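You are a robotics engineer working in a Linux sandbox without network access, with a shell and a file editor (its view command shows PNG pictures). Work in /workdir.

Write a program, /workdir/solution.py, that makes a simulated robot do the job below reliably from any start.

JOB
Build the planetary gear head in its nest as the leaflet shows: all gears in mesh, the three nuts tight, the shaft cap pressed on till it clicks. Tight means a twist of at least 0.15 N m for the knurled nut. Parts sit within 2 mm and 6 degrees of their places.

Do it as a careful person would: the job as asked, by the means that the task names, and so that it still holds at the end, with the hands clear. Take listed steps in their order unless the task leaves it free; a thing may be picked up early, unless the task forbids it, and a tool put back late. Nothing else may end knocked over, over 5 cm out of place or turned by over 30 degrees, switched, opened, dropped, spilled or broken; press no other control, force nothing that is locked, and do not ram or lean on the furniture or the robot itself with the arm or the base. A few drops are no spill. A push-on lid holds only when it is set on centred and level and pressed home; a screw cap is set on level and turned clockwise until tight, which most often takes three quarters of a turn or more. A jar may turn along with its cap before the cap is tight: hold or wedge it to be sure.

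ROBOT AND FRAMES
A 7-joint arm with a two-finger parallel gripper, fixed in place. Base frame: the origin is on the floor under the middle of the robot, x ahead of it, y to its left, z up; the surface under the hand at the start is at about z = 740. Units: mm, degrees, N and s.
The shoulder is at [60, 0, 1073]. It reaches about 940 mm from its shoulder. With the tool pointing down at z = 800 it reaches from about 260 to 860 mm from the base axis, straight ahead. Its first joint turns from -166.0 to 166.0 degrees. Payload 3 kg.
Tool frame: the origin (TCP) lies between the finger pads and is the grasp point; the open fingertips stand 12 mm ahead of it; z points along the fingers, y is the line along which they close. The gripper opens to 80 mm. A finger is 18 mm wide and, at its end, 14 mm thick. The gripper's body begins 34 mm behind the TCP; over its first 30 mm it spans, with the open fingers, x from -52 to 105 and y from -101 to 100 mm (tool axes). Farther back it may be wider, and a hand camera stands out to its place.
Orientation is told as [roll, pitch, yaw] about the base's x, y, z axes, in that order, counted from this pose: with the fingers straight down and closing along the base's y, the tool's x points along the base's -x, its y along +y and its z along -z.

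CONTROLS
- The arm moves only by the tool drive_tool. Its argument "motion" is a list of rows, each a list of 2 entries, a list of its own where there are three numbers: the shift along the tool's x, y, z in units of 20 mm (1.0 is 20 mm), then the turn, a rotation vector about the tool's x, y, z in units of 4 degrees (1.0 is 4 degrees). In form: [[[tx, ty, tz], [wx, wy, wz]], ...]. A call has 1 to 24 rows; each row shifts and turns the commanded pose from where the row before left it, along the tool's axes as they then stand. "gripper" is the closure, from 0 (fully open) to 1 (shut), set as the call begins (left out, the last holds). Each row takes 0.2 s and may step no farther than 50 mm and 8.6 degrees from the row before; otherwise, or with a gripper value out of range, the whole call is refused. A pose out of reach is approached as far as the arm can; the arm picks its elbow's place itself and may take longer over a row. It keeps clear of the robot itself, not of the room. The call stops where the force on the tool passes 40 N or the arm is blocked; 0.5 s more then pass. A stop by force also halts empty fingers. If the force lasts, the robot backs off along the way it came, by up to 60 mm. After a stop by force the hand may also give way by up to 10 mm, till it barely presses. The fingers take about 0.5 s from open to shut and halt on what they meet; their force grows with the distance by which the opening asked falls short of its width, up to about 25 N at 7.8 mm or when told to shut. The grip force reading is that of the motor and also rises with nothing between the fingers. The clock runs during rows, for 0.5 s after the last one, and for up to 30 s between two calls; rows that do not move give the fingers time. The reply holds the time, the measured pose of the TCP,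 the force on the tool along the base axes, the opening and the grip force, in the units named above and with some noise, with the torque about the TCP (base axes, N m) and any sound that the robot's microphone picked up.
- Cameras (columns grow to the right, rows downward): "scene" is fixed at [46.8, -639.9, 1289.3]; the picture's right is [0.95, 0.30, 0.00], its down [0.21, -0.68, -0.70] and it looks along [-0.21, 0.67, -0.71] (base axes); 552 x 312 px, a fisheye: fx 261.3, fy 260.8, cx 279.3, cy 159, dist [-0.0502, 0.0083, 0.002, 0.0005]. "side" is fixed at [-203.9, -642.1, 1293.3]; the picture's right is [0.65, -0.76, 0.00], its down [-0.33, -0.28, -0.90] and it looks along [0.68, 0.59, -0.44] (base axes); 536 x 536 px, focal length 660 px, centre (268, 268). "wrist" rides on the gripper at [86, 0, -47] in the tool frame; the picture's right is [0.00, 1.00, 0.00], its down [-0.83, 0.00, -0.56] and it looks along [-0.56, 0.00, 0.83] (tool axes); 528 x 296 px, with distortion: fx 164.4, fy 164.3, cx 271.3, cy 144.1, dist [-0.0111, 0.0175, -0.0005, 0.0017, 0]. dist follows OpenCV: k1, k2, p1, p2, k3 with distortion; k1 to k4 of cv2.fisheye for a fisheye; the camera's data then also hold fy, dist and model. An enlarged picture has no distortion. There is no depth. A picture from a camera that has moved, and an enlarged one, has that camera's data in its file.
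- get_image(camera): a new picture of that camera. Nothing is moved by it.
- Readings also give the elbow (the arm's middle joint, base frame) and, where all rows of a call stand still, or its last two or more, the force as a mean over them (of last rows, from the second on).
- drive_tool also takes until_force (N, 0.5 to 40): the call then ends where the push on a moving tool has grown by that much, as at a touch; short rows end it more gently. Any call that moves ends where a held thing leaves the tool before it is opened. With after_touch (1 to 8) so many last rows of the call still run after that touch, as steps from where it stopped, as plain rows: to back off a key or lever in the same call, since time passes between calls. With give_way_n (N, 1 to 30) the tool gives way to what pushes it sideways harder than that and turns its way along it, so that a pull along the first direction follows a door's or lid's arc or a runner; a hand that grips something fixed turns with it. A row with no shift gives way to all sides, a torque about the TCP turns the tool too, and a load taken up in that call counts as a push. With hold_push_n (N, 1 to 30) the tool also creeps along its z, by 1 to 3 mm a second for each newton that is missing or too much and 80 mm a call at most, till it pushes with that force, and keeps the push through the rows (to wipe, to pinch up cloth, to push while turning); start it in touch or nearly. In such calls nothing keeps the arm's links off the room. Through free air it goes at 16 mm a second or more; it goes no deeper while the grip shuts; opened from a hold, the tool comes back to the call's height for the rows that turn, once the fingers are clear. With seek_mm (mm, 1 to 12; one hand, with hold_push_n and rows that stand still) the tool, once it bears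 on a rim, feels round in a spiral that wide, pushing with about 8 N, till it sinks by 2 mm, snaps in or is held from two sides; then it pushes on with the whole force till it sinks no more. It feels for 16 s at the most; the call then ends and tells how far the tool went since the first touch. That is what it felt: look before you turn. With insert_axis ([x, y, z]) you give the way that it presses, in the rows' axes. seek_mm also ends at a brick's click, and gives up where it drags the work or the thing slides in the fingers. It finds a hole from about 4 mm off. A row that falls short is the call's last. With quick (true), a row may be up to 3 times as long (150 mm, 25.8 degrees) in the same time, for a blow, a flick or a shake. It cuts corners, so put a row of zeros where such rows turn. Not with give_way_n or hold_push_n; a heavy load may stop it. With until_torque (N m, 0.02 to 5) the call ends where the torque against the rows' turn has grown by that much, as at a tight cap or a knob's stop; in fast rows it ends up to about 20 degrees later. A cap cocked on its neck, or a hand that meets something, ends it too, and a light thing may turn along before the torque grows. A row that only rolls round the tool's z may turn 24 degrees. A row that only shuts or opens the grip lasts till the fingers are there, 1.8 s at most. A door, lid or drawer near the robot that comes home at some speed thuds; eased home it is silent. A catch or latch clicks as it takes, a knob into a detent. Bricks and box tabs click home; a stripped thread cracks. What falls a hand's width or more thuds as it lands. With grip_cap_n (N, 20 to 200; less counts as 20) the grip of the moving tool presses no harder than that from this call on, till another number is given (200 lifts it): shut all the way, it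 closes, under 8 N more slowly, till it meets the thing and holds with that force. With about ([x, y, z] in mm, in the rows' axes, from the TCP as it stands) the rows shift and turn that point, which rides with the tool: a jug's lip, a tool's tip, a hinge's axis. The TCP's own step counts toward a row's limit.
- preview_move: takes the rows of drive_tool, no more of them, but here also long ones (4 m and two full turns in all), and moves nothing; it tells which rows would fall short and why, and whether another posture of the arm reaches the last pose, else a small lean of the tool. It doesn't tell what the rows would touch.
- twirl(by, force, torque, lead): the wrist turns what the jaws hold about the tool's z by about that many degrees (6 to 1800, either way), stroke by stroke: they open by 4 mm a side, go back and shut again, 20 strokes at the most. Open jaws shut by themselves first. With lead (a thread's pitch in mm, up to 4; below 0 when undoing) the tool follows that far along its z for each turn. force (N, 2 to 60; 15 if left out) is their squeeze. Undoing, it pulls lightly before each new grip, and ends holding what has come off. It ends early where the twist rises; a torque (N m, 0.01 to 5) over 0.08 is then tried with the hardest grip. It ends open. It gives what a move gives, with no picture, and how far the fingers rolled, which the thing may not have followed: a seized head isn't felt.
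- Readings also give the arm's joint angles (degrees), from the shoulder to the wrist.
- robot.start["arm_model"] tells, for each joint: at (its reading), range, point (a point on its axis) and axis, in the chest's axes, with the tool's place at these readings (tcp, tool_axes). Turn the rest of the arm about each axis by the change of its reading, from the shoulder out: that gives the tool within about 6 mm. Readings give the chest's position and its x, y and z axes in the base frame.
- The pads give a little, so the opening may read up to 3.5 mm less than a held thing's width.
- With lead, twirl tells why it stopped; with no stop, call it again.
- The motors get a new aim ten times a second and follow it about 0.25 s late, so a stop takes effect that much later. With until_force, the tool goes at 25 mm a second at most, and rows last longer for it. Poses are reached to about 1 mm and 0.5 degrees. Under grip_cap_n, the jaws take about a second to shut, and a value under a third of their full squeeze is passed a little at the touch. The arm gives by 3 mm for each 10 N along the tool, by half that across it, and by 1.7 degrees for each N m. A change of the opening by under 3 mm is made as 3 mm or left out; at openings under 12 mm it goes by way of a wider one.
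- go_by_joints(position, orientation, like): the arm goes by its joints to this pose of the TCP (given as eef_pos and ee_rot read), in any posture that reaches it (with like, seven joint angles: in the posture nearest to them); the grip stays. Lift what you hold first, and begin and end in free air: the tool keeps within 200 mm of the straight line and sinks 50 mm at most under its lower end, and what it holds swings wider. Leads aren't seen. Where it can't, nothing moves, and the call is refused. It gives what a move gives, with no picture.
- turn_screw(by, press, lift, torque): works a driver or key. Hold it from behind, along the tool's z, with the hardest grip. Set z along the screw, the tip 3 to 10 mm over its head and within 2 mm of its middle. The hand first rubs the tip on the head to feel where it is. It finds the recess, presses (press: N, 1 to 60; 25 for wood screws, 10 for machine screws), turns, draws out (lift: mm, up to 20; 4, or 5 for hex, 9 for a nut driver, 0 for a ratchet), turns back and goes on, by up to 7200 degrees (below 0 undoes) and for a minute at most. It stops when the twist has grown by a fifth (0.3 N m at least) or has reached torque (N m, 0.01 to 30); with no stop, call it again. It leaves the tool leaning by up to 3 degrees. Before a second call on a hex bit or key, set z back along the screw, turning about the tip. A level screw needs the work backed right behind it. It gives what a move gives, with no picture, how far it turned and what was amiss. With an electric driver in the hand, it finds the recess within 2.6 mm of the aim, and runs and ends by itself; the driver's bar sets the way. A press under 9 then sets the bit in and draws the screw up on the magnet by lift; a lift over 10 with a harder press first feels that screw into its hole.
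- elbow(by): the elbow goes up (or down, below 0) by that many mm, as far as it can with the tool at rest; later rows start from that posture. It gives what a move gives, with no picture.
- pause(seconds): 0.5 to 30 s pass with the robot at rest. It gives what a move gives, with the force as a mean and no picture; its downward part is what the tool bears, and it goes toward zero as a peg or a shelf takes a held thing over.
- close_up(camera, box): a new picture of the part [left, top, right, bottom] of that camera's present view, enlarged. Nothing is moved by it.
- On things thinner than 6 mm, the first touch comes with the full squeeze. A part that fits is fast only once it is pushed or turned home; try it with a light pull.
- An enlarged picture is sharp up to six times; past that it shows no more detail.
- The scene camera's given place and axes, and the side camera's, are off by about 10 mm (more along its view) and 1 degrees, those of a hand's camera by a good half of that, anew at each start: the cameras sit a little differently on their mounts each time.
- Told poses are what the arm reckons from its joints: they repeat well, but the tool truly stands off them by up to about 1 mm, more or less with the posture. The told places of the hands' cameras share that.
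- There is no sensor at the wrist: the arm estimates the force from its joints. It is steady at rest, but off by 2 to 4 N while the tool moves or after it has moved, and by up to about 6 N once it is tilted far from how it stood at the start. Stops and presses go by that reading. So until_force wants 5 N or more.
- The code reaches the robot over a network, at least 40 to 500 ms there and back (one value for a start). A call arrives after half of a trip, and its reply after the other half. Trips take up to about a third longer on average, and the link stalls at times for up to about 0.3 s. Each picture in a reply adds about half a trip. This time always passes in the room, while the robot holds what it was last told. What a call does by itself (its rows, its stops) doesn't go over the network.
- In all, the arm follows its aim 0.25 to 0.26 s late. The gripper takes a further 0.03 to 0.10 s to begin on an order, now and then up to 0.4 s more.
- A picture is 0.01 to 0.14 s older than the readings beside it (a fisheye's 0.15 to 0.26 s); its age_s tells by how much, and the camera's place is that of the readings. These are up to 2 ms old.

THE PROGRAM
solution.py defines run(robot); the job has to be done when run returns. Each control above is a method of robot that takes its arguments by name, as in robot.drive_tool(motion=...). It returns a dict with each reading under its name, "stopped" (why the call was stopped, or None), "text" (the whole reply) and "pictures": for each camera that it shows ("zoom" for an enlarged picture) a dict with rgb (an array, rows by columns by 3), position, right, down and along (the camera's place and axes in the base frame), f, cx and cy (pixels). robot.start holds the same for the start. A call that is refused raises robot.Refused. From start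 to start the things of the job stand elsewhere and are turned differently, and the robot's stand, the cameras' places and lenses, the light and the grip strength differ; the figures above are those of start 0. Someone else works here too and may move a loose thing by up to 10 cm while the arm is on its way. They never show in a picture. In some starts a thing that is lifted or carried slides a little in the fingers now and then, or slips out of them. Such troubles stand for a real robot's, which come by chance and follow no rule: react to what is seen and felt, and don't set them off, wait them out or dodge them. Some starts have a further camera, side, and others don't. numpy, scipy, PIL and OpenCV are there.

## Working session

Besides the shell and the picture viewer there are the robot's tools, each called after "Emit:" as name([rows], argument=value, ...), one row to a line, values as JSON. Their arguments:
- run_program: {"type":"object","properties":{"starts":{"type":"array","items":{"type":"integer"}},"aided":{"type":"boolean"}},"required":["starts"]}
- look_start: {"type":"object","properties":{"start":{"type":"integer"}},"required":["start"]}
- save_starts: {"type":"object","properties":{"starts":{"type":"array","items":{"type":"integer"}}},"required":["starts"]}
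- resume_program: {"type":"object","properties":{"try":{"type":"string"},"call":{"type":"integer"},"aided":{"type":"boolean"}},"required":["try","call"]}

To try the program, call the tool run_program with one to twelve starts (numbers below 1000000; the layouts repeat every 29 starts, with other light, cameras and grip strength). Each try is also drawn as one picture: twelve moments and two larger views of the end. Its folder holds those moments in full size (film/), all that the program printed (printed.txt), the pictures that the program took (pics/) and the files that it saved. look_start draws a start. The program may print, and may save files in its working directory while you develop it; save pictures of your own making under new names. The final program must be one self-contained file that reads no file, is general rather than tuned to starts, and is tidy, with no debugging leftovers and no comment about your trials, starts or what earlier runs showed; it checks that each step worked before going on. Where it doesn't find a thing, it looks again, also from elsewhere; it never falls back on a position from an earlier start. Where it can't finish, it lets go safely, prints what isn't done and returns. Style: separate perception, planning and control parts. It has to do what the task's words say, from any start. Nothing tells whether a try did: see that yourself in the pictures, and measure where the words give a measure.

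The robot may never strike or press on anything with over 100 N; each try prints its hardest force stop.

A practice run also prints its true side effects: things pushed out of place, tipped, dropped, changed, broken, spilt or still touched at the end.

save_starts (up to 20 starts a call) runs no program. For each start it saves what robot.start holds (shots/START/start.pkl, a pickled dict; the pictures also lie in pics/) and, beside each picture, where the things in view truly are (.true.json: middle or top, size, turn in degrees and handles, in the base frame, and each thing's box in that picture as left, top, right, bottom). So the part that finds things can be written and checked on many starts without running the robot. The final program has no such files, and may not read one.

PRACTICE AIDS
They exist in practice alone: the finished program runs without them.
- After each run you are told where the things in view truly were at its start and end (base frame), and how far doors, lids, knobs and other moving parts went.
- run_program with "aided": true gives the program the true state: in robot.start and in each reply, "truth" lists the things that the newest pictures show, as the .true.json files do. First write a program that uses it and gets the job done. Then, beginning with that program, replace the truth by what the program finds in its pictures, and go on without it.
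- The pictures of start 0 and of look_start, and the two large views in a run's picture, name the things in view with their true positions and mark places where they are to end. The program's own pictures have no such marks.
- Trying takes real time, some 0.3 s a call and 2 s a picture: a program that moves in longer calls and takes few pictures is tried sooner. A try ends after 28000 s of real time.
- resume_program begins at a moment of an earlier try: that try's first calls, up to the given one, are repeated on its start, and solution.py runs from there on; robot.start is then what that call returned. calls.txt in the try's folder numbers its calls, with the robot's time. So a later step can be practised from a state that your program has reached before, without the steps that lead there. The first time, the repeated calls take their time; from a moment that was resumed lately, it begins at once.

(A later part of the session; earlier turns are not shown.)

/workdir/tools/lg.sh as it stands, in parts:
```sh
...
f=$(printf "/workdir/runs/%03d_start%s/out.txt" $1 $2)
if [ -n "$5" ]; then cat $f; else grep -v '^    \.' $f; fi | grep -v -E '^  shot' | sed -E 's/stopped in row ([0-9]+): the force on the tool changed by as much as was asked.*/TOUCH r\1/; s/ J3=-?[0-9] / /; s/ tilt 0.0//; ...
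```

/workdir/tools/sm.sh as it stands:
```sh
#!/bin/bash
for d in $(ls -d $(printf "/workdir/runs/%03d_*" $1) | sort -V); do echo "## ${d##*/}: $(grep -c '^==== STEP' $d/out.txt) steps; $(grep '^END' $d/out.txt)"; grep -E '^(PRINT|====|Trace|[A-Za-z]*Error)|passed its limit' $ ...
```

View /workdir/view/a.png

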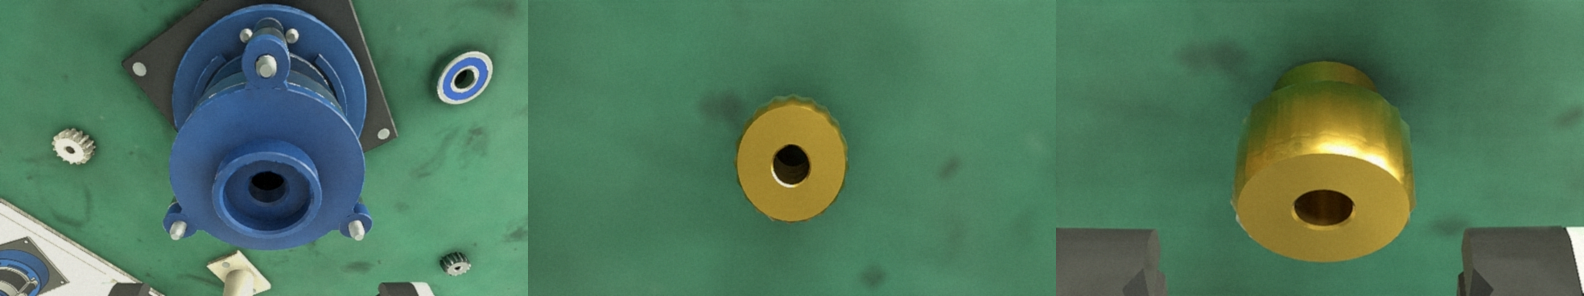

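```bash
cd /workdir; ls runs/031_start0/pics | grep png | awk -F_ '$1>=225 && $1<=275' | tr '\n' ' '; ls runs/031_start9/pics | grep png | awk -F_ '$1>=225 && $1<=275' | tr '\n' ' '; python3 - <<'E'
import cv2,glob,numpy as np
def some(s,a,n):
    fs=sorted(f for f in glob.glob('/workdir/runs/031_start%d/pics/*zoom.png'%s) if a<=int(f.split('/')[-1].split('_')[0]))
    return [cv2.imread(f) for f in fs[:n]]
ims=some(0,226,6)+some(9,236,3)
cv2.imwrite('/workdir/view/a.png',np.vstack([np.hstack(ims[i:i+3]) for i in range(0,len(ims),3)]))
E
```

```text
225_zoom.png 230_zoom.png 236_zoom.png 242_zoom.png 247_zoom.png 251_zoom.png 256_zoom.png 262_wrist.png 263_zoom.png 267_wrist.png 272_wrist.png 275_wrist.png 226_zoom.png 229_zoom.png 233_zoom.png 237_zoom.png 248_zoom.png 254_zoom.png 259_zoom.png 264_zoom.png 269_zoom.png 274_zoom.png 
```

View /workdir/view/a.png

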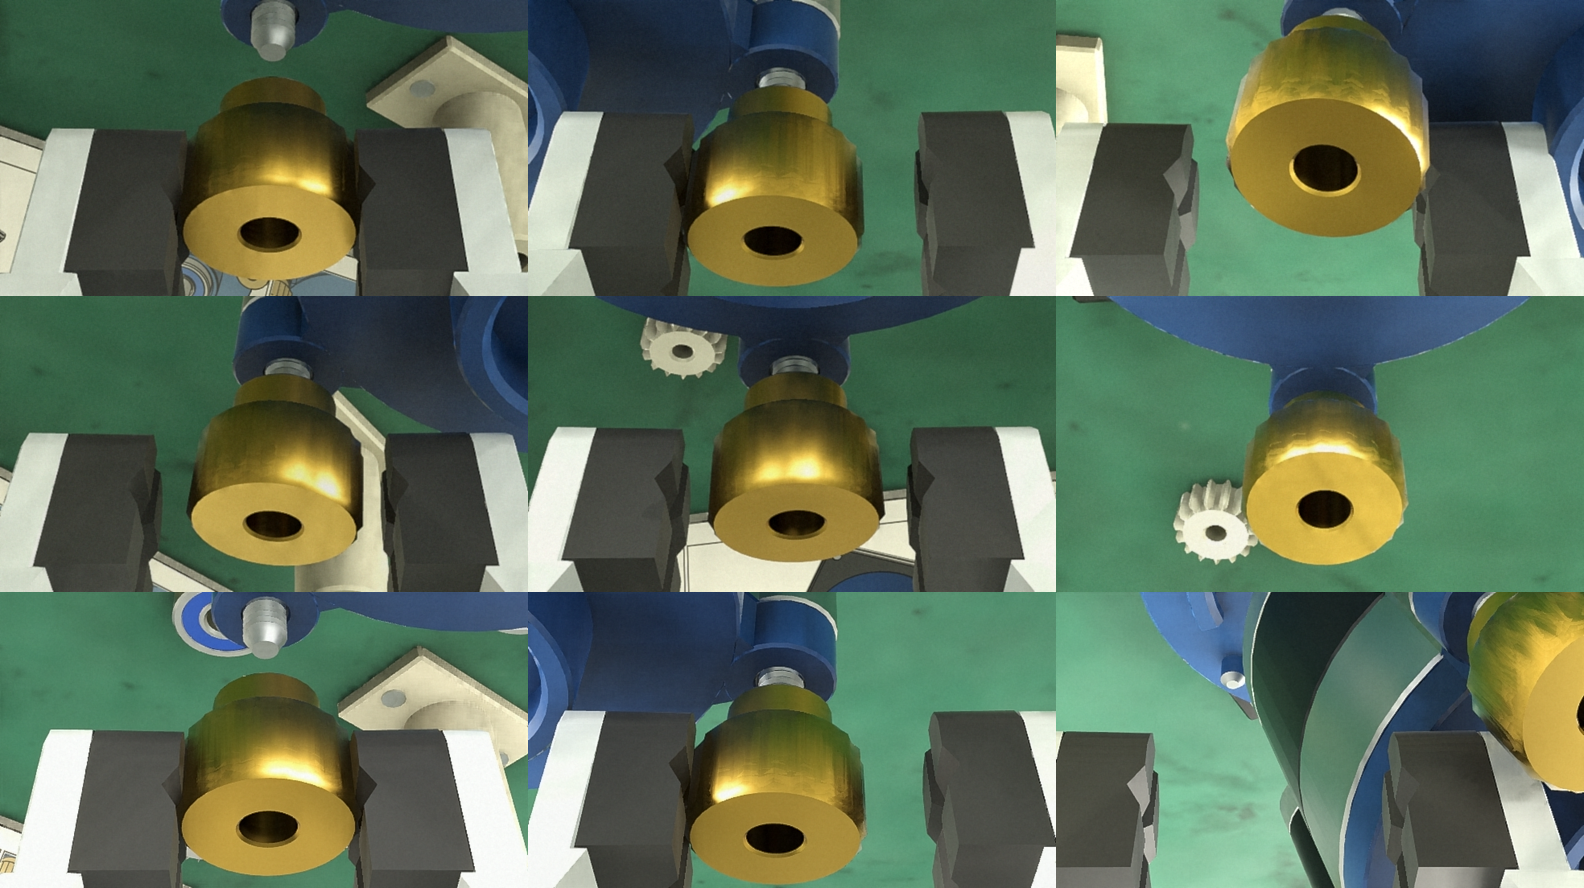

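```bash
cd /workdir; for s in 17 21; do echo "## $s"; tac runs/031_start$s/out.txt | awk '/^> insert bearing/{print; exit} {print}' | tac | grep -v '^    \.' | grep -v '^  shot' | sed -E 's/stopped in row ([0-9]+): the force on the tool changed by as much as was asked.*/TOUCH r\1/' | head -44 | cut -c1-150; done; grep -h 'shot.*seated' runs/031_start17/out.txt | tail -3;  grep -h 'shot.*seated' runs/031_start21/out.txt | tail -2
```

```text
## 17
> insert bearing/0 [460.65 50.04 785.50] yaw -30.0 tilt 0.0
  held bearing [-1.42 -0.51 15.17] change [ 0.06 -0.25  0.13] [ 0.03 -0.01  0.  ] score 0.58 
   #125 drive n4 until=7 t231 [459.5 49.0 806.4] [0.0 -0.1 60.3] F[0 1 1] w30.4 g40 J3=-8 J7=-58 Tz=-0.05 TOUCH r4
     tips 19.9 load [0.01 -0.03 16.73] yaw -29.9 tilt 0.1
   #126 drive n1 gripp=0.5 t232 [459.6 49.0 806.4] [0.0 -0.1 60.3] F[1 1 1] w40.3 g0 J3=-8 J7=-58 Tz=-0.05 
> press_home bearing/0 [460.65 50.04 785.50] yaw -30.0 tilt 0.0 (15, 28)
   #130 drive n1 gripp=0.812 t238 [459.1 48.4 863.8] [0.0 -0.1 60.3] F[0 -2 0] w15.3 g0 J3=-10 J7=-54 Tz=-0.19 
   #132 drive n10 until=6 t242 [459.2 48.1 812.8] [0.0 -0.1 60.3] F[0 -1 1] w15.3 g0 J3=-8 J7=-58 Tz=-0.07 TOUCH r6
     tips 26.3 
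   #133 drive n12 hold_=15 t245 [459.8 48.4 810.7] [-0.1 -0.3 60.3] F[-3 -1 14] w15.3 g0 J3=-8 J7=-58 Tz=-0.12 
     tips 24.2 
   #134 drive n12 hold_=28 t248 [459.9 48.3 807.3] [-0.1 -0.2 60.3] F[-7 -1 26] w15.6 g0 J3=-8 J7=-58 Tz=-0.08 
     tips 20.8 
   #135 drive n5 hold_=3 t250 [459.5 48.5 807.4] [0.0 -0.1 60.3] F[-1 0 5] w15.3 g0 J3=-8 J7=-58 Tz=-0.11 
     tips 20.9 
  pressed True
   #139 drive n1 gripp=0 t256 [472.8 71.6 881.2] [0.1 0.0 60.3] F[-1 -1 -1] w80.1 g0 J3=-8 J7=-50 Tz=-0.12 
  seated bearing [0.16 0.17 0.86] yaw -0.0 tilt 0.2 score 0.80
==== STEP output carrier/0 call 140 real 378
  plan (grip(300.0, -2.0) lean 0 gap 10, True) heading 42
   #141 drive n1 gripp=0.188 t258 [472.8 71.6 881.2] [0.1 0.0 60.3] F[-1 -1 -1] w65.0 g0 J3=-8 J7=-50 Tz=-0.11 
> look_closely output carrier [638.51 92.08 740.50] yaw 101.9 tilt 0.0 41.89
  identify look_closely [644.44  96.69] -> output carrier [638.86 92.08 740.50] yaw 101.8 tilt 0.0
  plan (grip(300.0, -2.0) lean 0 gap 10, True) heading 42
> pick output carrier [638.86 92.08 740.50] yaw 101.8 tilt 0.0 view grip(300.0, -2.0) lean 0 gap 10
  measure [638.91 92.02 740.43] yaw 101.9 tilt 0.0 moved [ 0.05 -0.06 -0.07] score 0.64
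   #149 drive n7 until=8 t275 [637.2 91.0 792.5] [0.1 0.0 42.0] F[0 -1 1] w65.0 g0 J3=-7 J7=-39 Tz=-0.10 
     tips 6.0 
   #150 drive n1 gripp=1 t276 [636.7 90.8 793.4] [0.1 0.0 42.0] F[0 0 1] w55.1 g41 J3=-7 J7=-39 Tz=-0.13 
  shut [-2.23 -0.27 52.97] change [ 0.23 -0.19 -0.  ] [ 0.   -0.    0.01] score 0.69 
> insert output carrier/0 [460.65 50.04 749.50] yaw 120.0 tilt 0.0
  held output carrier [-2.   -0.26 53.34] change [0.22 0.02 0.37] [ 0.03 -0.07  0.09] score 0.75 
   #158 drive n24 until=7 t292 [459.3 48.6 816.2] [0.4 0.1 60.4] F[1 0 -2] w55.1 g41 J3=-7 J7=-57 Tz=-0.09 
   #159 drive n10 until=7 t295 [459.0 48.6 802.2] [0.4 0.1 60.4] F[-1 0 1] w55.1 g41 J3=-6 J7=-58 Tz=0.06 TOUCH r10
     tips 15.7 load [-0.80 0.28 -25.64] yaw 120.1 tilt 0.3
   #160 drive n1 gripp=0.213 t296 [459.0 48.6 802.1] [0.4 0.1 60.5] F[-1 0 1] w63.2 g0 J3=-6 J7=-58 Tz=0.05 
   #164 drive n1 gripp=0 t302 [472.8 71.3 880.8] [0.1 0.0 60.4] F[0 0 1] w80.1 g0 J3=-7 J7=-51 Tz=-0.22 
  seated output carrier [0.59 0.06 -0.09] yaw 0.4 tilt 0.3 score 0.76
  pins 0 [-0.15 0.14 27.30] yaw 0.4 tilt 0.0
==== STEP tall ring gear/0 call 165 real 423
  plan (grip(60.0, 0.0) lean 0 gap 4, True) heading 83
> look_closely tall ring gear [505.72 403.31 740.50] yaw 23.2 tilt 0.0 83.17
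  identify look_closely [506.76 409.79] -> tall ring gear [505.51 403.22 740.50] yaw 23.0 tilt 0.0
  plan (grip(60.0, 0.0) lean 0 gap 4, True) heading 83
## 21
> insert bearing/0 [560.27 0.47 785.50] yaw -14.9 tilt 0.0
  held bearing [-1.71  0.48 15.1 ] change [0.12 0.33 0.22] [ 0.03  0.   -0.  ] score 0.61 
   #190 drive n4 until=7 t382 [560.1 -1.3 805.5] [-0.4 0.0 59.6] F[0 -1 4] w31.1 g25 J3=-6 J7=-64 Tz=0.09 
     tips 19.0 load [0.37 -0.10 15.90] yaw -15.3 tilt 0.3
   #191 drive n1 gripp=0.5 t383 [559.8 -1.1 804.4] [-0.4 0.0 59.6] F[1 -1 3] w40.1 g0 J3=-6 J7=-64 Tz=-0.05 
> press_home bearing/0 [560.27 0.47 785.50] yaw -14.9 tilt 0.0 (15, 28)
   #195 drive n1 gripp=0.812 t388 [558.9 -1.0 863.0] [-0.4 0.1 59.6] F[1 0 0] w15.1 g0 J3=-7 J7=-62 Tz=0.10 
   #199 drive n10 until=6 t397 [559.0 -1.2 812.5] [-0.4 0.1 59.6] F[2 -2 1] w15.1 g0 J3=-8 J7=-64 Tz=0.12 TOUCH r6
     tips 26.0 
   #200 drive n12 hold_=15 t400 [559.3 -1.1 810.6] [-0.5 0.0 59.6] F[-4 -2 14] w15.5 g0 J3=-8 J7=-64 Tz=0.17 
     tips 24.1 
   #201 drive n12 hold_=28 t403 [559.7 -1.0 807.5] [-0.2 -0.1 59.6] F[-7 -1 27] w15.5 g1 J3=-7 J7=-65 Tz=0.08 
     tips 21.0 
   #202 drive n5 hold_=3 t405 [559.6 -0.9 807.6] [-0.4 0.0 59.6] F[1 -1 5] w15.5 g0 J3=-7 J7=-64 Tz=0.08 
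     tips 21.1 
  pressed True
   #206 drive n1 gripp=0 t411 [572.7 22.2 881.0] [-0.4 0.0 59.6] F[1 -2 1] w79.7 g0 J3=-8 J7=-59 Tz=0.04 
  seated bearing [0.36 -0.09 0.88] yaw -0.0 tilt 0.3 score 0.84
==== STEP output carrier/0 call 207 real 527
  plan (grip(252.0, 2.0) lean 14 gap 10, False) heading 7
   #208 drive n1 gripp=0.188 t413 [572.7 22.2 881.0] [-0.4 0.0 59.6] F[1 -2 1] w64.8 g0 J3=-8 J7=-59 Tz=0.04 
> look_closely output carrier [777.65 407.27 740.50] yaw 114.6 tilt 0.0 6.64
  identify look_closely [803.23 408.43] -> output carrier [777.05 407.28 740.50] yaw 114.6 tilt 0.0
  plan (grip(252.0, 2.0) lean 14 gap 10, False) heading 7
> pick output carrier [777.05 407.28 740.50] yaw 114.6 tilt 0.0 view grip(252.0, 2.0) lean 14 gap 10
  measure [777.00 407.19 740.60] yaw 114.5 tilt 0.0 moved [-0.05 -0.09  0.1 ] score 0.35
   #218 drive n8 until=8 t437 [779.2 407.4 794.2] [-0.1 -14.2 6.3] F[1 -1 1] w64.8 g0 J3=-10 J7=24 Tz=0.13 
     tips 7.7 
   #219 drive n1 gripp=1 t438 [779.1 407.4 793.9] [0.0 -14.1 6.3] F[1 -1 1] w55.1 g24 J3=-10 J7=24 Tz=0.17 
  shut [14.69  0.24 51.27] change [-0.34  0.24  0.08] [-0.01  0.   -0.03] score 0.79 
> set_down
  held output carrier [14.67  0.07 51.3 ] change [-0.02 -0.17  0.04] [ 0.09  0.11 -0.18] score 0.73 
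   #226 drive n10 until=6 t449 [571.5 383.0 793.6] [-0.2 -14.0 66.5] F[1 -1 2] w55.1 g24 J3=10 J7=-37 Tz=0.15 TOUCH r9
     tips 7.1 load [11.15 380.80 -34.23] yaw 174.8 tilt 0.4
   #227 drive n1 gripp=0.188 t450 [571.5 383.0 793.6] [-0.2 -14.0 66.5] F[1 -1 2] w65.2 g0 J3=10 J7=-37 Tz=0.17 
  plan (grip(300.0, -2.0) lean 0 gap 10, True) heading -245
> look_closely output carrier [570.75 381.46 740.50] yaw 174.8 tilt 0.0 -245.17
  identify look_closely [568.96 389.06] -> output carrier [570.93 381.63 740.50] yaw 54.6 tilt 0.0
  plan (grip(60.0, -2.0) lean 0 gap 10, True) heading -245
> pick output carrier [570.93 381.63 740.50] yaw 54.6 tilt 0.0 view grip(60.0, -2.0) lean 0 gap 10
  measure [570.92 381.64 740.22] yaw 54.6 tilt 0.0 moved [-0.01  0.01 -0.28] score 0.80
   #239 drive n7 until=8 t476 [572.4 379.9 793.0] [-0.3 0.3 114.5] F[2 -1 0] w65.2 g0 J3=13 J7=-69 Tz=0.06 
     tips 6.5 
   #240 drive n1 gripp=1 t477 [572.5 379.9 793.0] [-0.3 0.2 114.5] F[2 -1 0] w54.7 g25 J3=13 J7=-69 Tz=0.04 
  shot 87 seated
  shot 88 seated
  shot 89 seated
  shot 112 seated
  shot 113 seated
```

```bash
cd /workdir; ls; wc -l src/*; cat tools/lg.sh; tools/lg.sh 31 17 'STEP bearing/0 call 496' 60
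```

```text
exp
old
pics
runs
shots
solution.py
src
start0
tools
view
   107 src/00_head.py
   211 src/10_shapes.py
   122 src/15_bench.py
   287 src/20_view.py
   166 src/25_find.py
   200 src/27_identify.py
    32 src/30_camera.py
   236 src/40_plan.py
   276 src/45_grasp.py
   150 src/50_arm.py
   483 src/60_job.py
  2270 total
#!/bin/bash
# lg.sh RUN START 'from regex' nlines [all]
f=$(printf "/workdir/runs/%03d_start%s/out.txt" $1 $2)
if [ -n "$5" ]; then cat $f; else grep -v '^    \.' $f; fi | grep -v -E '^  shot' | sed -E 's/stopped in row ([0-9]+): the force on the tool changed by as much as was asked.*/TOUCH r\1/; s/ J3=-?[0-9] / /; s/ tilt 0.0//; s/\(the readings.*//' | grep -A$(( $4 - 1 )) -m1 -E "$3" | cut -c1-190
==== STEP bearing/0 call 496 real 1177
  plan (grip(90.0, -2.0) lean 0 gap 10, True) heading 90
   #497 drive n1 gripp=0.475 t824 [460.7 75.2 900.5] [0.1 -0.1 89.7] F[-1 -1 0] w41.6 g0 J3=13 J7=-81 Tz=-0.25 
> look_closely bearing [512.39 570.92 740.50] yaw -0.0 90.00
  identify look_closely [512.45 571.25] -> bearing [512.98 570.95 740.50] yaw 0.0
  plan (grip(90.0, -2.0) lean 0 gap 10, True) heading 90
> pick bearing [512.98 570.95 740.50] yaw 0.0 view grip(90.0, -2.0) lean 0 gap 10
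  measure [512.96 570.96 740.50] yaw 0.0 moved [-0.02  0.01 -0.  ] score 0.66
   #506 drive n3 until=8 t840 [512.8 569.3 755.3] [0.1 0.0 90.0] F[0 0 0] w41.6 g0 J3=16 J7=-29 Tz=0.02 
     tips -31.2 
   #507 drive n1 gripp=1 t841 [512.9 569.3 755.3] [0.1 0.0 90.0] F[-1 0 1] w30.9 g41 J3=16 J7=-29 Tz=0.02 
  shut [-1.4  -0.29 14.8 ] change [ 0.26 -0.28 -0.  ] [0. 0. 0.] score 0.89 
  held bearing [-1.58 -0.29 14.63] change [-0.18  0.01 -0.17] [0.01 0.17 0.  ] score 0.81 
   #518 drive n14 until=7 t860 [460.2 49.8 876.9] [0.1 -0.2 50.2] F[-1 0 2] w30.9 g41 J7=-44 Tz=-0.05 TOUCH r8
     tips 90.4 load [0.80 0.85 87.77] yaw -39.8
   #519 drive n1 gripp=0.5 t861 [459.1 48.9 876.8] [0.1 -0.2 50.2] F[0 1 1] w40.0 g0 J7=-44 Tz=-0.12 
   #520 pause n0 secon=1 t862 [459.1 48.9 876.8] [0.1 -0.3 50.2] F[0 1 0] w40.0 g0 J7=-44 Tz=-0.12 
  seated bearing [-0.11 0.14 19.17] yaw 0.0 tilt 0.3 score 0.80
> press_home bearing/0 [460.65 50.04 843.50] yaw -40.0 (15, 28)
   #525 drive n1 gripp=0.812 t867 [460.8 50.3 892.7] [-0.2 0.2 50.2] F[0 0 -1] w15.1 g0 J7=-43 Tz=-0.01 
   #527 drive n21 until=6 t870 [461.0 50.7 884.0] [-0.2 0.2 50.1] F[-1 -1 1] w15.1 g0 J7=-43 Tz=-0.04 TOUCH r8
     tips 97.5 
   #528 drive n12 hold_=15 t874 [462.1 50.3 881.6] [-0.5 -0.1 50.1] F[-1 0 13] w15.1 g0 J7=-43 Tz=-0.22 
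     tips 95.1 
   #529 drive n12 hold_=28 t876 [462.4 50.5 872.1] [-0.7 -0.4 50.1] F[-4 -1 24] w15.1 g1 J7=-43 Tz=0.07 
     tips 85.6 
   #530 drive n5 hold_=3 t878 [460.9 49.8 872.5] [-0.4 0.0 50.2] F[0 0 6] w15.1 g0 J7=-43 Tz=-0.15 
     tips 86.0 
  pressed False
   #534 drive n1 gripp=0 t883 [476.2 69.5 901.6] [-0.2 0.2 50.1] F[0 -2 1] w80.1 g0 J7=-41 Tz=0.01 
  seated bearing [0.08 0.28 7.89] yaw -0.0 tilt 0.5 score 0.77
> press_home bearing/0 [460.65 50.04 843.50] yaw -40.0 (12)
   #538 drive n1 gripp=0.812 t887 [460.9 50.3 894.2] [-0.2 0.2 50.2] F[-1 1 0] w15.1 g0 J7=-43 Tz=-0.09 
   #540 drive n21 until=6 t892 [461.8 50.6 872.4] [-0.2 0.1 50.1] F[-1 0 1] w15.1 g0 J7=-43 Tz=-0.09 TOUCH r18
     tips 85.9 
   #541 drive n12 hold_=12 t895 [461.8 50.3 871.8] [-0.5 0.0 50.1] F[-2 0 11] w15.1 g1 J7=-42 Tz=-0.14 
     tips 85.3 
   #542 drive n5 hold_=3 t896 [461.4 50.4 872.0] [-0.3 0.1 50.1] F[0 0 4] w15.1 g0 J7=-42 Tz=-0.15 
     tips 85.5 
  pressed False
   #546 drive n1 gripp=0 t902 [476.9 69.6 901.2] [-0.2 0.2 50.1] F[-1 0 0] w79.8 g0 J7=-41 Tz=-0.20 
  seated bearing [0.08 0.29 7.52] yaw 0.0 tilt 0.4 score 0.87
PRINT the bearing is not seen in its seat; trying again
> recover bearing the bearing is not seen in its seat
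> survey fn [476.9  69.6 901.2] (320.00)
  patches 0
  patches 0
  patches 0
  patches 0
  patches 0
  patches 0
  patches 0
  patches 0
  patches 0
  patches 1
  identify scan [ 971.2  -565.84] -> None
  patches 0
  patches 0
> survey fn None
  patches 0
```

```bash
cd /workdir; cat src/60_job.py
```

```text
# ======================================================================================
# The job: looking round
# ======================================================================================

class Scout:
    """Moves the camera about and keeps the record of the bench up to date."""
    OVERVIEW_RADIUS, OVERVIEW_HEIGHT = 400.0, 340.0
    SURVEY_HEIGHTS = (320.0, 230.0, 380.0)
    NEST_VIEWS = ((-90, 35, 0, 100), (0, 110, 60, 150), (0, 0, -70, 130), (0, 35, 0, 100),
                  (90, 35, 0, 100), (170, 35, 0, 100))   # heading; the TCP ahead, aside and above

    def __init__(self, arm, camera, bench):
        self.arm, self.camera, self.bench = arm, camera, bench
        self.mat = None
        self.nest_views = []
        self.doubts = []

    def overview(self, azimuth, radius):
        place = SHOULDER + radius * direction(azimuth)
        return tool_pose([*place[:2], self.bench.table + self.OVERVIEW_HEIGHT], azimuth)

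    def place_nest(self, nest):
        self.bench.nest, self.bench.table = nest, nest[2, 3]
        self.bench.fixed = [Thing(NEST, nest)] + self.bench.fixed[1:]

    def find_nest(self):
        first = azimuth_of(self.arm.tool[:3, 3])
        self.arm.unfold(self.overview(first, self.OVERVIEW_RADIUS))
        for radius, azimuth in product((self.OVERVIEW_RADIUS, 500.0), (first, 0, 50, -50, 100, -100)):
            self.arm.travel(self.overview(azimuth, radius))
            view = self.camera.whole()
            spot = spot_nest(view, self.bench.table)
            nest = spot is not None and fit_nest(self.camera.framing(Thing(NEST, upright(spot)).hull(15)), spot)
            if isinstance(nest, np.ndarray):
                self.place_nest(upright([*nest[:2, 3], self.bench.table], yaw_of(nest)))
                self.bench.blocks = [wall_block(self.bench.nest)]
                self.mat = mat_colour(view, self.bench.nest)
                return
        raise Trouble("the nest is nowhere to be seen")

    def find_leaflet(self):
        """Finds the leaflet's stand, which the hand has to keep clear of. Gives the view that shows it."""
        for ahead, aside, lean in ((130, 0, -10), (60, 0, 0), (100, 120, -10), (100, -120, -10)):
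            tool = tool_pose(transform(self.bench.nest, [ahead, aside, 360]), yaw_of(self.bench.nest), lean)
            self.arm.travel(leaned_into_reach(tool))
            view = self.camera.whole()
            if self.place_leaflet(view):
                return view
        raise Trouble("the leaflet is nowhere to be seen")

    def place_leaflet(self, view):
        found = find_leaflet(view, self.mat, self.bench.nest)
        if found:
            self.bench.blocks = [wall_block(self.bench.nest), leaflet_block(*found)]
        return bool(found)

    def calibrate(self):
        """Learns the camera's true mount and the nest's exact place."""
        bench = self.bench
        leaflet_view = self.find_leaflet()
        self.nest_views = [self.camera.framing(bench.fixed[0].hull())]
        for turn, ahead, aside, above in self.NEST_VIEWS:
            heading = azimuth_of(bench.nest[:3, 3]) + turn
            tool = upright(bench.base[:3, 3], heading) @ tool_pose([ahead, aside, above], 0)
            if reachable(tool) and in_free_air(tool, FULL_OPENING, bench, bench.obstacles()):
                self.arm.travel(tool)
                self.nest_views.append(self.camera.framing(bench.fixed[0].hull()))
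        self.camera.mount, nest = calibrate(self.nest_views, bench.nest, self.camera.mount)
        if agreement(NEST, nest, self.nest_views) < 0.5:
            raise Trouble("the nest does not look as it should")
        self.place_nest(nest)
        leaflet_view.set_mount(self.camera.mount)
        self.place_leaflet(leaflet_view)

    def touch_nest(self):
        """Feels the height of the nest, and ties the camera's measures to it."""
        arm, bench = self.arm, self.bench
        tool = plan_press(bench.base[:3, 3], 0, heading_of(arm.tool), bench.obstacles())
        arm.open_to(0)
        arm.travel(raised(tool, 20))
        if not arm.feel(35, step=1.0):
            raise Trouble("the nest cannot be felt where it was seen")
        error = arm.tool[2, 3] - tool[2, 3]
        arm.rise(20)
        self.camera.mount, nest = calibrate(self.nest_views, raised(bench.nest, error), self.camera.mount)
        self.place_nest(nest)
        for thing in bench.loose + bench.fixed[1:]:
            thing.frame = raised(thing.frame, error)

    def note(self, thing):
        """Puts a thing on the record, in the place of any that was thought to be right there."""
        bench, shape = self.bench, thing.shape
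        if shape is HOLDER:
            bench.fixed = [other for other in bench.fixed if other.shape is not HOLDER] + [thing]

        def distance(other):
            return level_distance(other.middle, thing.middle)

        bench.loose = [other for other in bench.loose if distance(other) > 0.6 * (other.shape.radius + shape.radius)]
        alike = [other for other in bench.loose if other.shape is shape]
        if alike and len(alike) >= bench.wanted.count(shape) and min(map(distance, alike)) < 50 + shape.radius:
            bench.loose.remove(min(alike, key=distance))
        if shape is not HOLDER:
            bench.loose.append(thing)

    def scan(self):
        """Takes stock of what the camera sees from where it is."""
        bench, view = self.bench, self.camera.whole()
        gone = vanished(view, self.mat, bench)
        bench.loose = [thing for thing in bench.loose if thing not in gone]
        for patch in new_patches(view, self.mat, bench, 46):
            middle = patch.mean(0)
            zoom, found = None, True
            for _ in range(3):
                known = silhouette(view, bench.loose + bench.fixed[1:], 3.0)
                rest = patch[view.sample(known.astype(np.float32), view.project(patch)[None])[0] < 0.5]
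                if not found or len(rest) < 0.15 * len(patch):
                    break
                zoom = zoom or self.camera.framing(middle + (patch - middle) * 1.15 + unit(patch - middle) * 14)
                found = identify(zoom, self.mat, bench, rest)
                if found:
                    self.note(found)
                elif len(rest) > 25:
                    self.doubts.append(rest.mean(0))

    def missing(self):
        """The shapes of which fewer are on the record than there must be."""
        known = [thing.shape for thing in self.bench.loose + self.bench.fixed]
        expected = [step.shape for step in STEPS] + [HOLDER]
        return {shape for shape in self.bench.wanted + [HOLDER] if known.count(shape) < expected.count(shape)}

    def survey(self, found, near=None, heights=SURVEY_HEIGHTS):
        """Looks all over the table, beginning near that point, until `found` says yes."""
        arm, bench = self.arm, self.bench
        arm.open_to(FULL_OPENING)
        for height in heights:
            cells = bench_cells(bench)
            while not found():
                close = cells[np.linalg.norm((cells - near)[:, :2], axis=1) < 130] if near is not None else []
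                tool = len(close) and next_look(close, height, arm.goal, FULL_OPENING, bench)
                if not isinstance(tool, np.ndarray):
                    tool = next_look(cells, height, arm.goal, FULL_OPENING, bench)
                if tool is None:
                    break
                cells = cells[~covered(cells, tool, bench)]
                arm.travel(tool)
                self.scan()
            self.check_doubts(found)

    def check_doubts(self, found):
        """Takes a closer look at patches that could not be made out."""
        doubts, self.doubts, seen = self.doubts, [], []
        for point in doubts:
            others = seen + [thing.middle for thing in self.bench.loose + self.bench.fixed]
            if not found() and all(level_distance(point, other) > 35 for other in others):
                seen.append(point)
                with suppress(Trouble):
                    ring = point + 45 * direction(np.arange(0, 360, 45))
                    self.arm.travel(look_pose(ring, azimuth_of(point), 190, self.bench))
                    self.scan()
        self.doubts = []

    def find(self, shape, near=None):
        """The handiest loose thing of that shape."""
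        def candidates():
            return [thing for thing in self.bench.loose if thing.shape is shape]

        if not candidates():
            self.survey(candidates, near)
        if not candidates():
            raise Trouble(f"no {shape.name} is to be seen")
        return min(candidates(), key=lambda thing: (tilt_of(thing.frame) > 10,
                                                    level_distance(thing.middle, self.bench.nest[:3, 3])))

    def look_closely(self, thing, heading):
        """Makes the thing out anew from near by. Gives it and the view; or None, if it is no longer there."""
        bench = self.bench
        self.arm.travel(look_pose(thing.hull(), heading, max(150, thing.top - bench.table + 120), bench))
        view = self.camera.framing(thing.hull(14))
        bench.loose.remove(thing)
        seen = identify(view, self.mat, bench, view.ground(view.project(thing.hull()), bench.table))
        if seen:
            self.note(seen)
        if not seen or seen.shape is not thing.shape:
            self.survey(lambda: thing.shape not in self.missing(), thing.middle, self.SURVEY_HEIGHTS[:1])
            return None
        if seen.shape.period and not seen.shape.keyed and not lies_tilted(seen.frame):
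            seen.frame = seen.frame @ upright([0, 0, 0], tooth_phase(view, seen.frame))
        return seen, view


# ======================================================================================
# The job: taking parts up and setting them down
# ======================================================================================

class Handler:
    """Gets a part into the hand so that it can be built in."""

    def __init__(self, scout):
        self.scout, self.arm, self.camera, self.bench = scout, scout.arm, scout.camera, scout.bench

    def plan_grip(self, thing, seats):
        """A grip for the thing, and whether it can be built in with that grip or has to be moved first."""
        grip = seats and not overhangs_nest(thing, self.bench) and plan_straight_grip(thing, seats, self.bench)
        if grip:
            return grip, True
        ways = [thing, thing.reversed()] if thing.shape.reversible and lies_tilted(thing.frame) else [thing]
        options = [(*plan, way.frame) for way in ways if (plan := plan_moving_grip(way, self.bench))]
        if not options:
            raise Trouble(f"the hand cannot get at the {thing.shape.name}")
        _, grip, thing.frame = min(options, key=lambda option: option[0])
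        return grip, False

    def take(self, thing, seats):
        """Takes the thing up if it suits the seats, and tells so; else sets it down in a better place."""
        grip, _ = self.plan_grip(thing, seats)
        self.arm.open_to(HOLDS[thing.shape].width + grip.gap)
        looked = self.scout.look_closely(thing, heading_of(grip.tool_for(thing)))
        if not looked:
            return False
        grip, ready = self.plan_grip(looked[0], seats)
        self.pick(*looked, grip)
        if not ready:
            self.set_down()
        return ready

    def fetch(self, shape, seats):
        for _ in range(6):
            if self.take(self.scout.find(shape), seats):
                return
        raise Trouble(f"the {shape.name} does not come to stand where it can be taken")

    def pick(self, thing, first_view, grip):
        """Goes over the thing, measures it once more, grips it and lifts it."""
        arm, shape, hold = self.arm, thing.shape, HOLDS[thing.shape]
        tool, neighbours = grip.tool_for(thing), self.bench.neighbours(thing)
        above = thing.top + 5 - transform(tool, finger_points(hold.width))[:, 2].min()
        arm.open_to(hold.width + grip.gap)
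        arm.travel(raised(tool, above + 2))
        frame, score = measure(thing, [first_view, self.camera.framing(thing.hull(5))], neighbours)
        if score < LEAST_AGREEMENT:
            raise Trouble(f"the {shape.name} is not where it was just now")
        thing.frame = frame
        arm.settle(raised(grip.tool_for(thing), above), tolerance=min(0.9, grip.gap / 10))
        if arm.feel(above, 8.0, 4.0) and arm.tool[2, 3] > grip.tool_for(thing)[2, 3] + 2:
            raise Trouble(f"the fingers met something on their way to the {shape.name}")
        arm.shut()
        if not arm.grips(shape):
            arm.open_to(hold.width + grip.gap)
            raise Trouble(f"the fingers did not get hold of the {shape.name}")
        self.bench.loose.remove(thing)
        frame = fit_gripped(thing, hold.pinch, self.camera.framing(thing.hull(3)), neighbours)
        arm.load = load_of(Thing(shape, frame), arm.tool)
        arm.rise(14, 3.5)

    def look_at_load(self):
        """Measures how the part sits in the hand now."""
        load = self.arm.load
        held = load.at(self.arm.tool)
        view = self.camera.framing(np.concatenate([held.hull(3), held.hull(3) - 6 * UP]))
        frame, score = fit_held(load.shape, held.frame, view)
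        if score > LEAST_AGREEMENT:
            load.grasp = inverse(self.arm.tool) @ frame

    def set_down(self):
        """Stands the load on a free place of the mat."""
        arm, load = self.arm, self.arm.load
        tool = plan_set_down(load, arm.tool, self.bench)
        stand = load.at(tool)
        arm.travel(raised(tool, 18))
        self.look_at_load()
        arm.follow(line(arm.goal, raised(load.tool_for(stand.frame), 8), 4.0))
        arm.feel(14)
        stand = load.at(arm.tool)
        arm.open_to(HOLDS[load.shape].width + HOLDS[load.shape].gap)
        rest = load.shape.falls_to(tilt_of(stand.frame))
        yaw = bearing_of(stand.frame[:3, 2]) if 0 < rest < 180 else yaw_of(stand.frame)
        frame = resting_pose(load.shape, rest, yaw, np.array([*stand.middle[:2], self.bench.table]))
        self.bench.loose.append(Thing(load.shape, frame))
        arm.rise(20, 4.0)

    def clear_nest(self):
        """Moves away whatever reaches into the room of the gear head."""
        for _ in range(6):
            in_the_way = [thing for thing in self.bench.loose if overhangs_nest(thing, self.bench)]
            if not in_the_way:
                return
            self.take(in_the_way[0], [])
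        raise Trouble(f"the {in_the_way[0].shape.name} is still in the way")


# ======================================================================================
# The job: building the gear head
# ======================================================================================

class Builder:
    """Carries out the steps of the leaflet and checks each of them."""
    ATTEMPTS = 7
    SEATED_WITHIN = 1.4

    def __init__(self, handler):
        self.handler, self.scout = handler, handler.scout
        self.arm, self.camera, self.bench = handler.arm, handler.camera, handler.bench
        self.pins = None
        self.stage = []    # the top carrier and the planet gears on it

    def install(self, step):
        for _ in range(self.ATTEMPTS):
            try:
                self.handler.clear_nest()
                self.try_step(step)
                return
            except Trouble as trouble:
                print(f"{trouble}; trying again")
                self.recover(step.shape, trouble)
        raise Trouble(f"the {step.shape.name} did not go in")

    def recover(self, shape, trouble):
        """Gets the hand free and the record of the bench right again."""
        with suppress(Dropped):
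            if self.arm.load:
                self.handler.set_down()
        place = self.arm.tool[:3, 3]
        self.arm.travel(raised(self.arm.goal, 10))
        self.scout.survey(lambda: shape not in self.scout.missing(), place, Scout.SURVEY_HEIGHTS[:1])

    def try_step(self, step):
        seats = seats_of(step, self.bench.base, self.pins)
        self.handler.fetch(step.shape, seats)
        _, seat = best_seat(self.arm.load, seats, self.bench.obstacles())
        try:
            self.insert(step, seat)
        except Dropped as dropped:
            if level_distance(self.arm.tool[:3, 3], seat[:3, 3]) > 60 or self.inspect(step, seat, step.entry + 1) is None:
                raise
            print(f"{dropped} and fell into its place")
            if step.shape is NUT:
                self.regrip_nut(seat)
        if step.shape is NUT:
            self.screw_on(seat)
        elif step.shape is CAP and self.arm.load:
            self.arm.clicked = False
            self.arm.press(13, [self.arm.goal] * 10)
        if self.arm.opening < FULL_OPENING - 1 or self.arm.load:
            self.release(step.shape)
        if step.shape in (BEARING, CAP):
            self.press_home(step, seat, (15, 28))
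        frame = self.inspect(step, seat)
        if frame is None and step.shape is not NUT:
            felt = self.press_home(step, seat, (12,))
            frame = self.inspect(step, seat, 3.0 if felt else self.SEATED_WITHIN)
        if frame is None:
            raise Trouble(f"the {step.shape.name} is not seen in its seat")
        self.record(step, frame)

    def insert(self, step, seat):
        """Lowers the load into its seat, as far as it can go while it is held."""
        arm, load, hold = self.arm, self.arm.load, HOLDS[step.shape]

        def height():
            return load.at(arm.tool).position[2] - seat[2, 3]

        for _ in range(2):
            arm.travel(raised(load.tool_for(seat), step.entry + 10))
            self.handler.look_at_load()
            target = load.tool_for(seat)
            lowest = max(step.rest, release_height(target, hold.width + hold.slack, self.bench.obstacles()))
            arm.settle(raised(target, step.entry + 2.5), load.grasp[:3, 3])
            for radius in (0.8, 1.5, 2.3, None):
                arm.feel(height() - lowest + 2, 7.0)
                if height() > lowest + 1.2 and radius:
                    arm.work_in(radius, step.wiggle, 8)
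                if height() <= lowest + 1.2:
                    return
            arm.rise(step.entry + 4 - height(), 3.0)
        raise Trouble(f"the {step.shape.name} does not slide into its place")

    def release(self, shape):
        self.arm.open_to(HOLDS[shape].width + HOLDS[shape].slack)
        self.arm.rise(max(shape.height, 20), 4.0)

    def press_home(self, step, seat, forces):
        """Presses on the part with the fingertips. Tells whether it is then down in its seat."""
        arm, hold = self.arm, HOLDS[step.shape]
        top = transform(seat, (hold.top or step.shape.height) * UP)
        obstacles = Obstacles(self.bench.fixed + [Thing(step.shape, seat)], self.bench.blocks)
        tool = plan_press(top, hold.spread, heading_of(arm.tool), obstacles)
        above = step.entry + 5
        arm.travel(raised(tool, max(above, self.bench.base[2, 3] + STUD_TOP + 5 - top[2])))
        arm.open_to(hold.spread)
        arm.settle(raised(tool, above), tolerance=0.6)
        arm.feel(above + 3)
        for force in forces:
            arm.press(force, [arm.goal] * 12)
        down = arm.tool[2, 3] - tool[2, 3] < self.SEATED_WITHIN
        arm.press(3, [arm.goal] * 5)
        arm.rise(25, 4.0)
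        return down

    def regrip_nut(self, seat):
        pass

    def screw_on(self, seat):
        arm = self.arm
        for _ in range(4):
            arm.twirl(by=1800, lead=0.4, torque=0.3, force=20)
            if arm.stopped:
                return
        raise Trouble("the nut does not get tight")

    def inspect(self, step, seat, within=SEATED_WITHIN):
        """Looks at the seat. Gives the part's pose if it sits there well, else None."""
        arm, bench = self.arm, self.bench
        heading = heading_of(arm.tool)
        stack_top = max(thing.hull()[:, 2].max() for thing in bench.fixed + [Thing(step.shape, seat)])
        middle = bench.base[:3, 3] if step.shape is not NUT else seat[:3, 3]
        arm.travel(tool_pose([*(middle + 25 * direction(heading))[:2], stack_top + 34], heading))
        arm.open_to(FULL_OPENING)
        blockers = [thing for thing in bench.fixed if thing.shape not in (NEST, HOLDER)]
        if step.shape in (STEEL_PLANET, NYLON_PLANET):
            view = self.camera.framing(Thing(PINS, self.pins).hull(14))
            turn = self.follow_pins(view, step.place)
            seat = turn @ seat
        else:
            view = self.camera.framing(Thing(step.shape, seat).hull(8))
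        frame, score = fit_seated(step.shape, seat, view, min(step.entry, 16) + 3, blockers)
        error = inverse(seat) @ frame
        if score < LEAST_AGREEMENT or abs(error[2, 3]) > within or tilt_of(error) > 3:
            return None
        frame = upright(seat[:3, 3], yaw_of(frame))
        if step.shape in (OUTPUT_CARRIER, STAGE_CARRIER):
            self.stage = []
            self.pins = upright(transform(frame, HOLDS[step.shape].top * UP),
                                yaw_of(bench.base) + wrap(yaw_of(inverse(bench.base) @ frame), 120))
            self.follow_pins(view, 0)
        return frame

    def follow_pins(self, view, planets):
        """Measures how the top carrier stands now, and turns it so on the record. Gives the motion."""
        blockers = [thing for thing in self.bench.fixed[1:] if thing not in self.stage]
        pins = fit_pins(self.pins, planets, view, blockers)
        turn, self.pins = pins @ inverse(self.pins), pins
        for thing in self.stage:
            thing.frame = turn @ thing.frame
        return turn

    def record(self, step, frame):
        thing = Thing(step.shape, frame)
        self.bench.fixed.append(thing)
        self.bench.wanted.remove(step.shape)
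        if step.shape in (OUTPUT_CARRIER, STAGE_CARRIER, STEEL_PLANET, NYLON_PLANET):
            self.stage.append(thing)


def withdraw(handler):
    """Puts down what the hand still holds, and takes it clear of everything."""
    arm = handler.arm
    with suppress(Trouble):
        if arm.load:
            handler.set_down()
    with suppress(Trouble):
        arm.travel(handler.scout.overview(azimuth_of(arm.tool[:3, 3]), Scout.OVERVIEW_RADIUS))


def run(robot):
    bench = Bench(wanted=[step.shape for step in STEPS])
    arm = Arm(robot, bench)
    scout = Scout(arm, Camera(robot, arm), bench)
    handler = Handler(scout)
    try:
        scout.find_nest()
        scout.calibrate()
        scout.survey(lambda: not scout.missing(), bench.nest[:3, 3], Scout.SURVEY_HEIGHTS[:2])
        scout.touch_nest()
        builder = Builder(handler)
        for step in STEPS:
            builder.install(step)
        print("The gear head is built.")
    except (Trouble, robot.Refused) as trouble:
        print(f"Stopped: {trouble}. Not built in: {', '.join(shape.name for shape in bench.wanted)}.")
    withdraw(handler)
```

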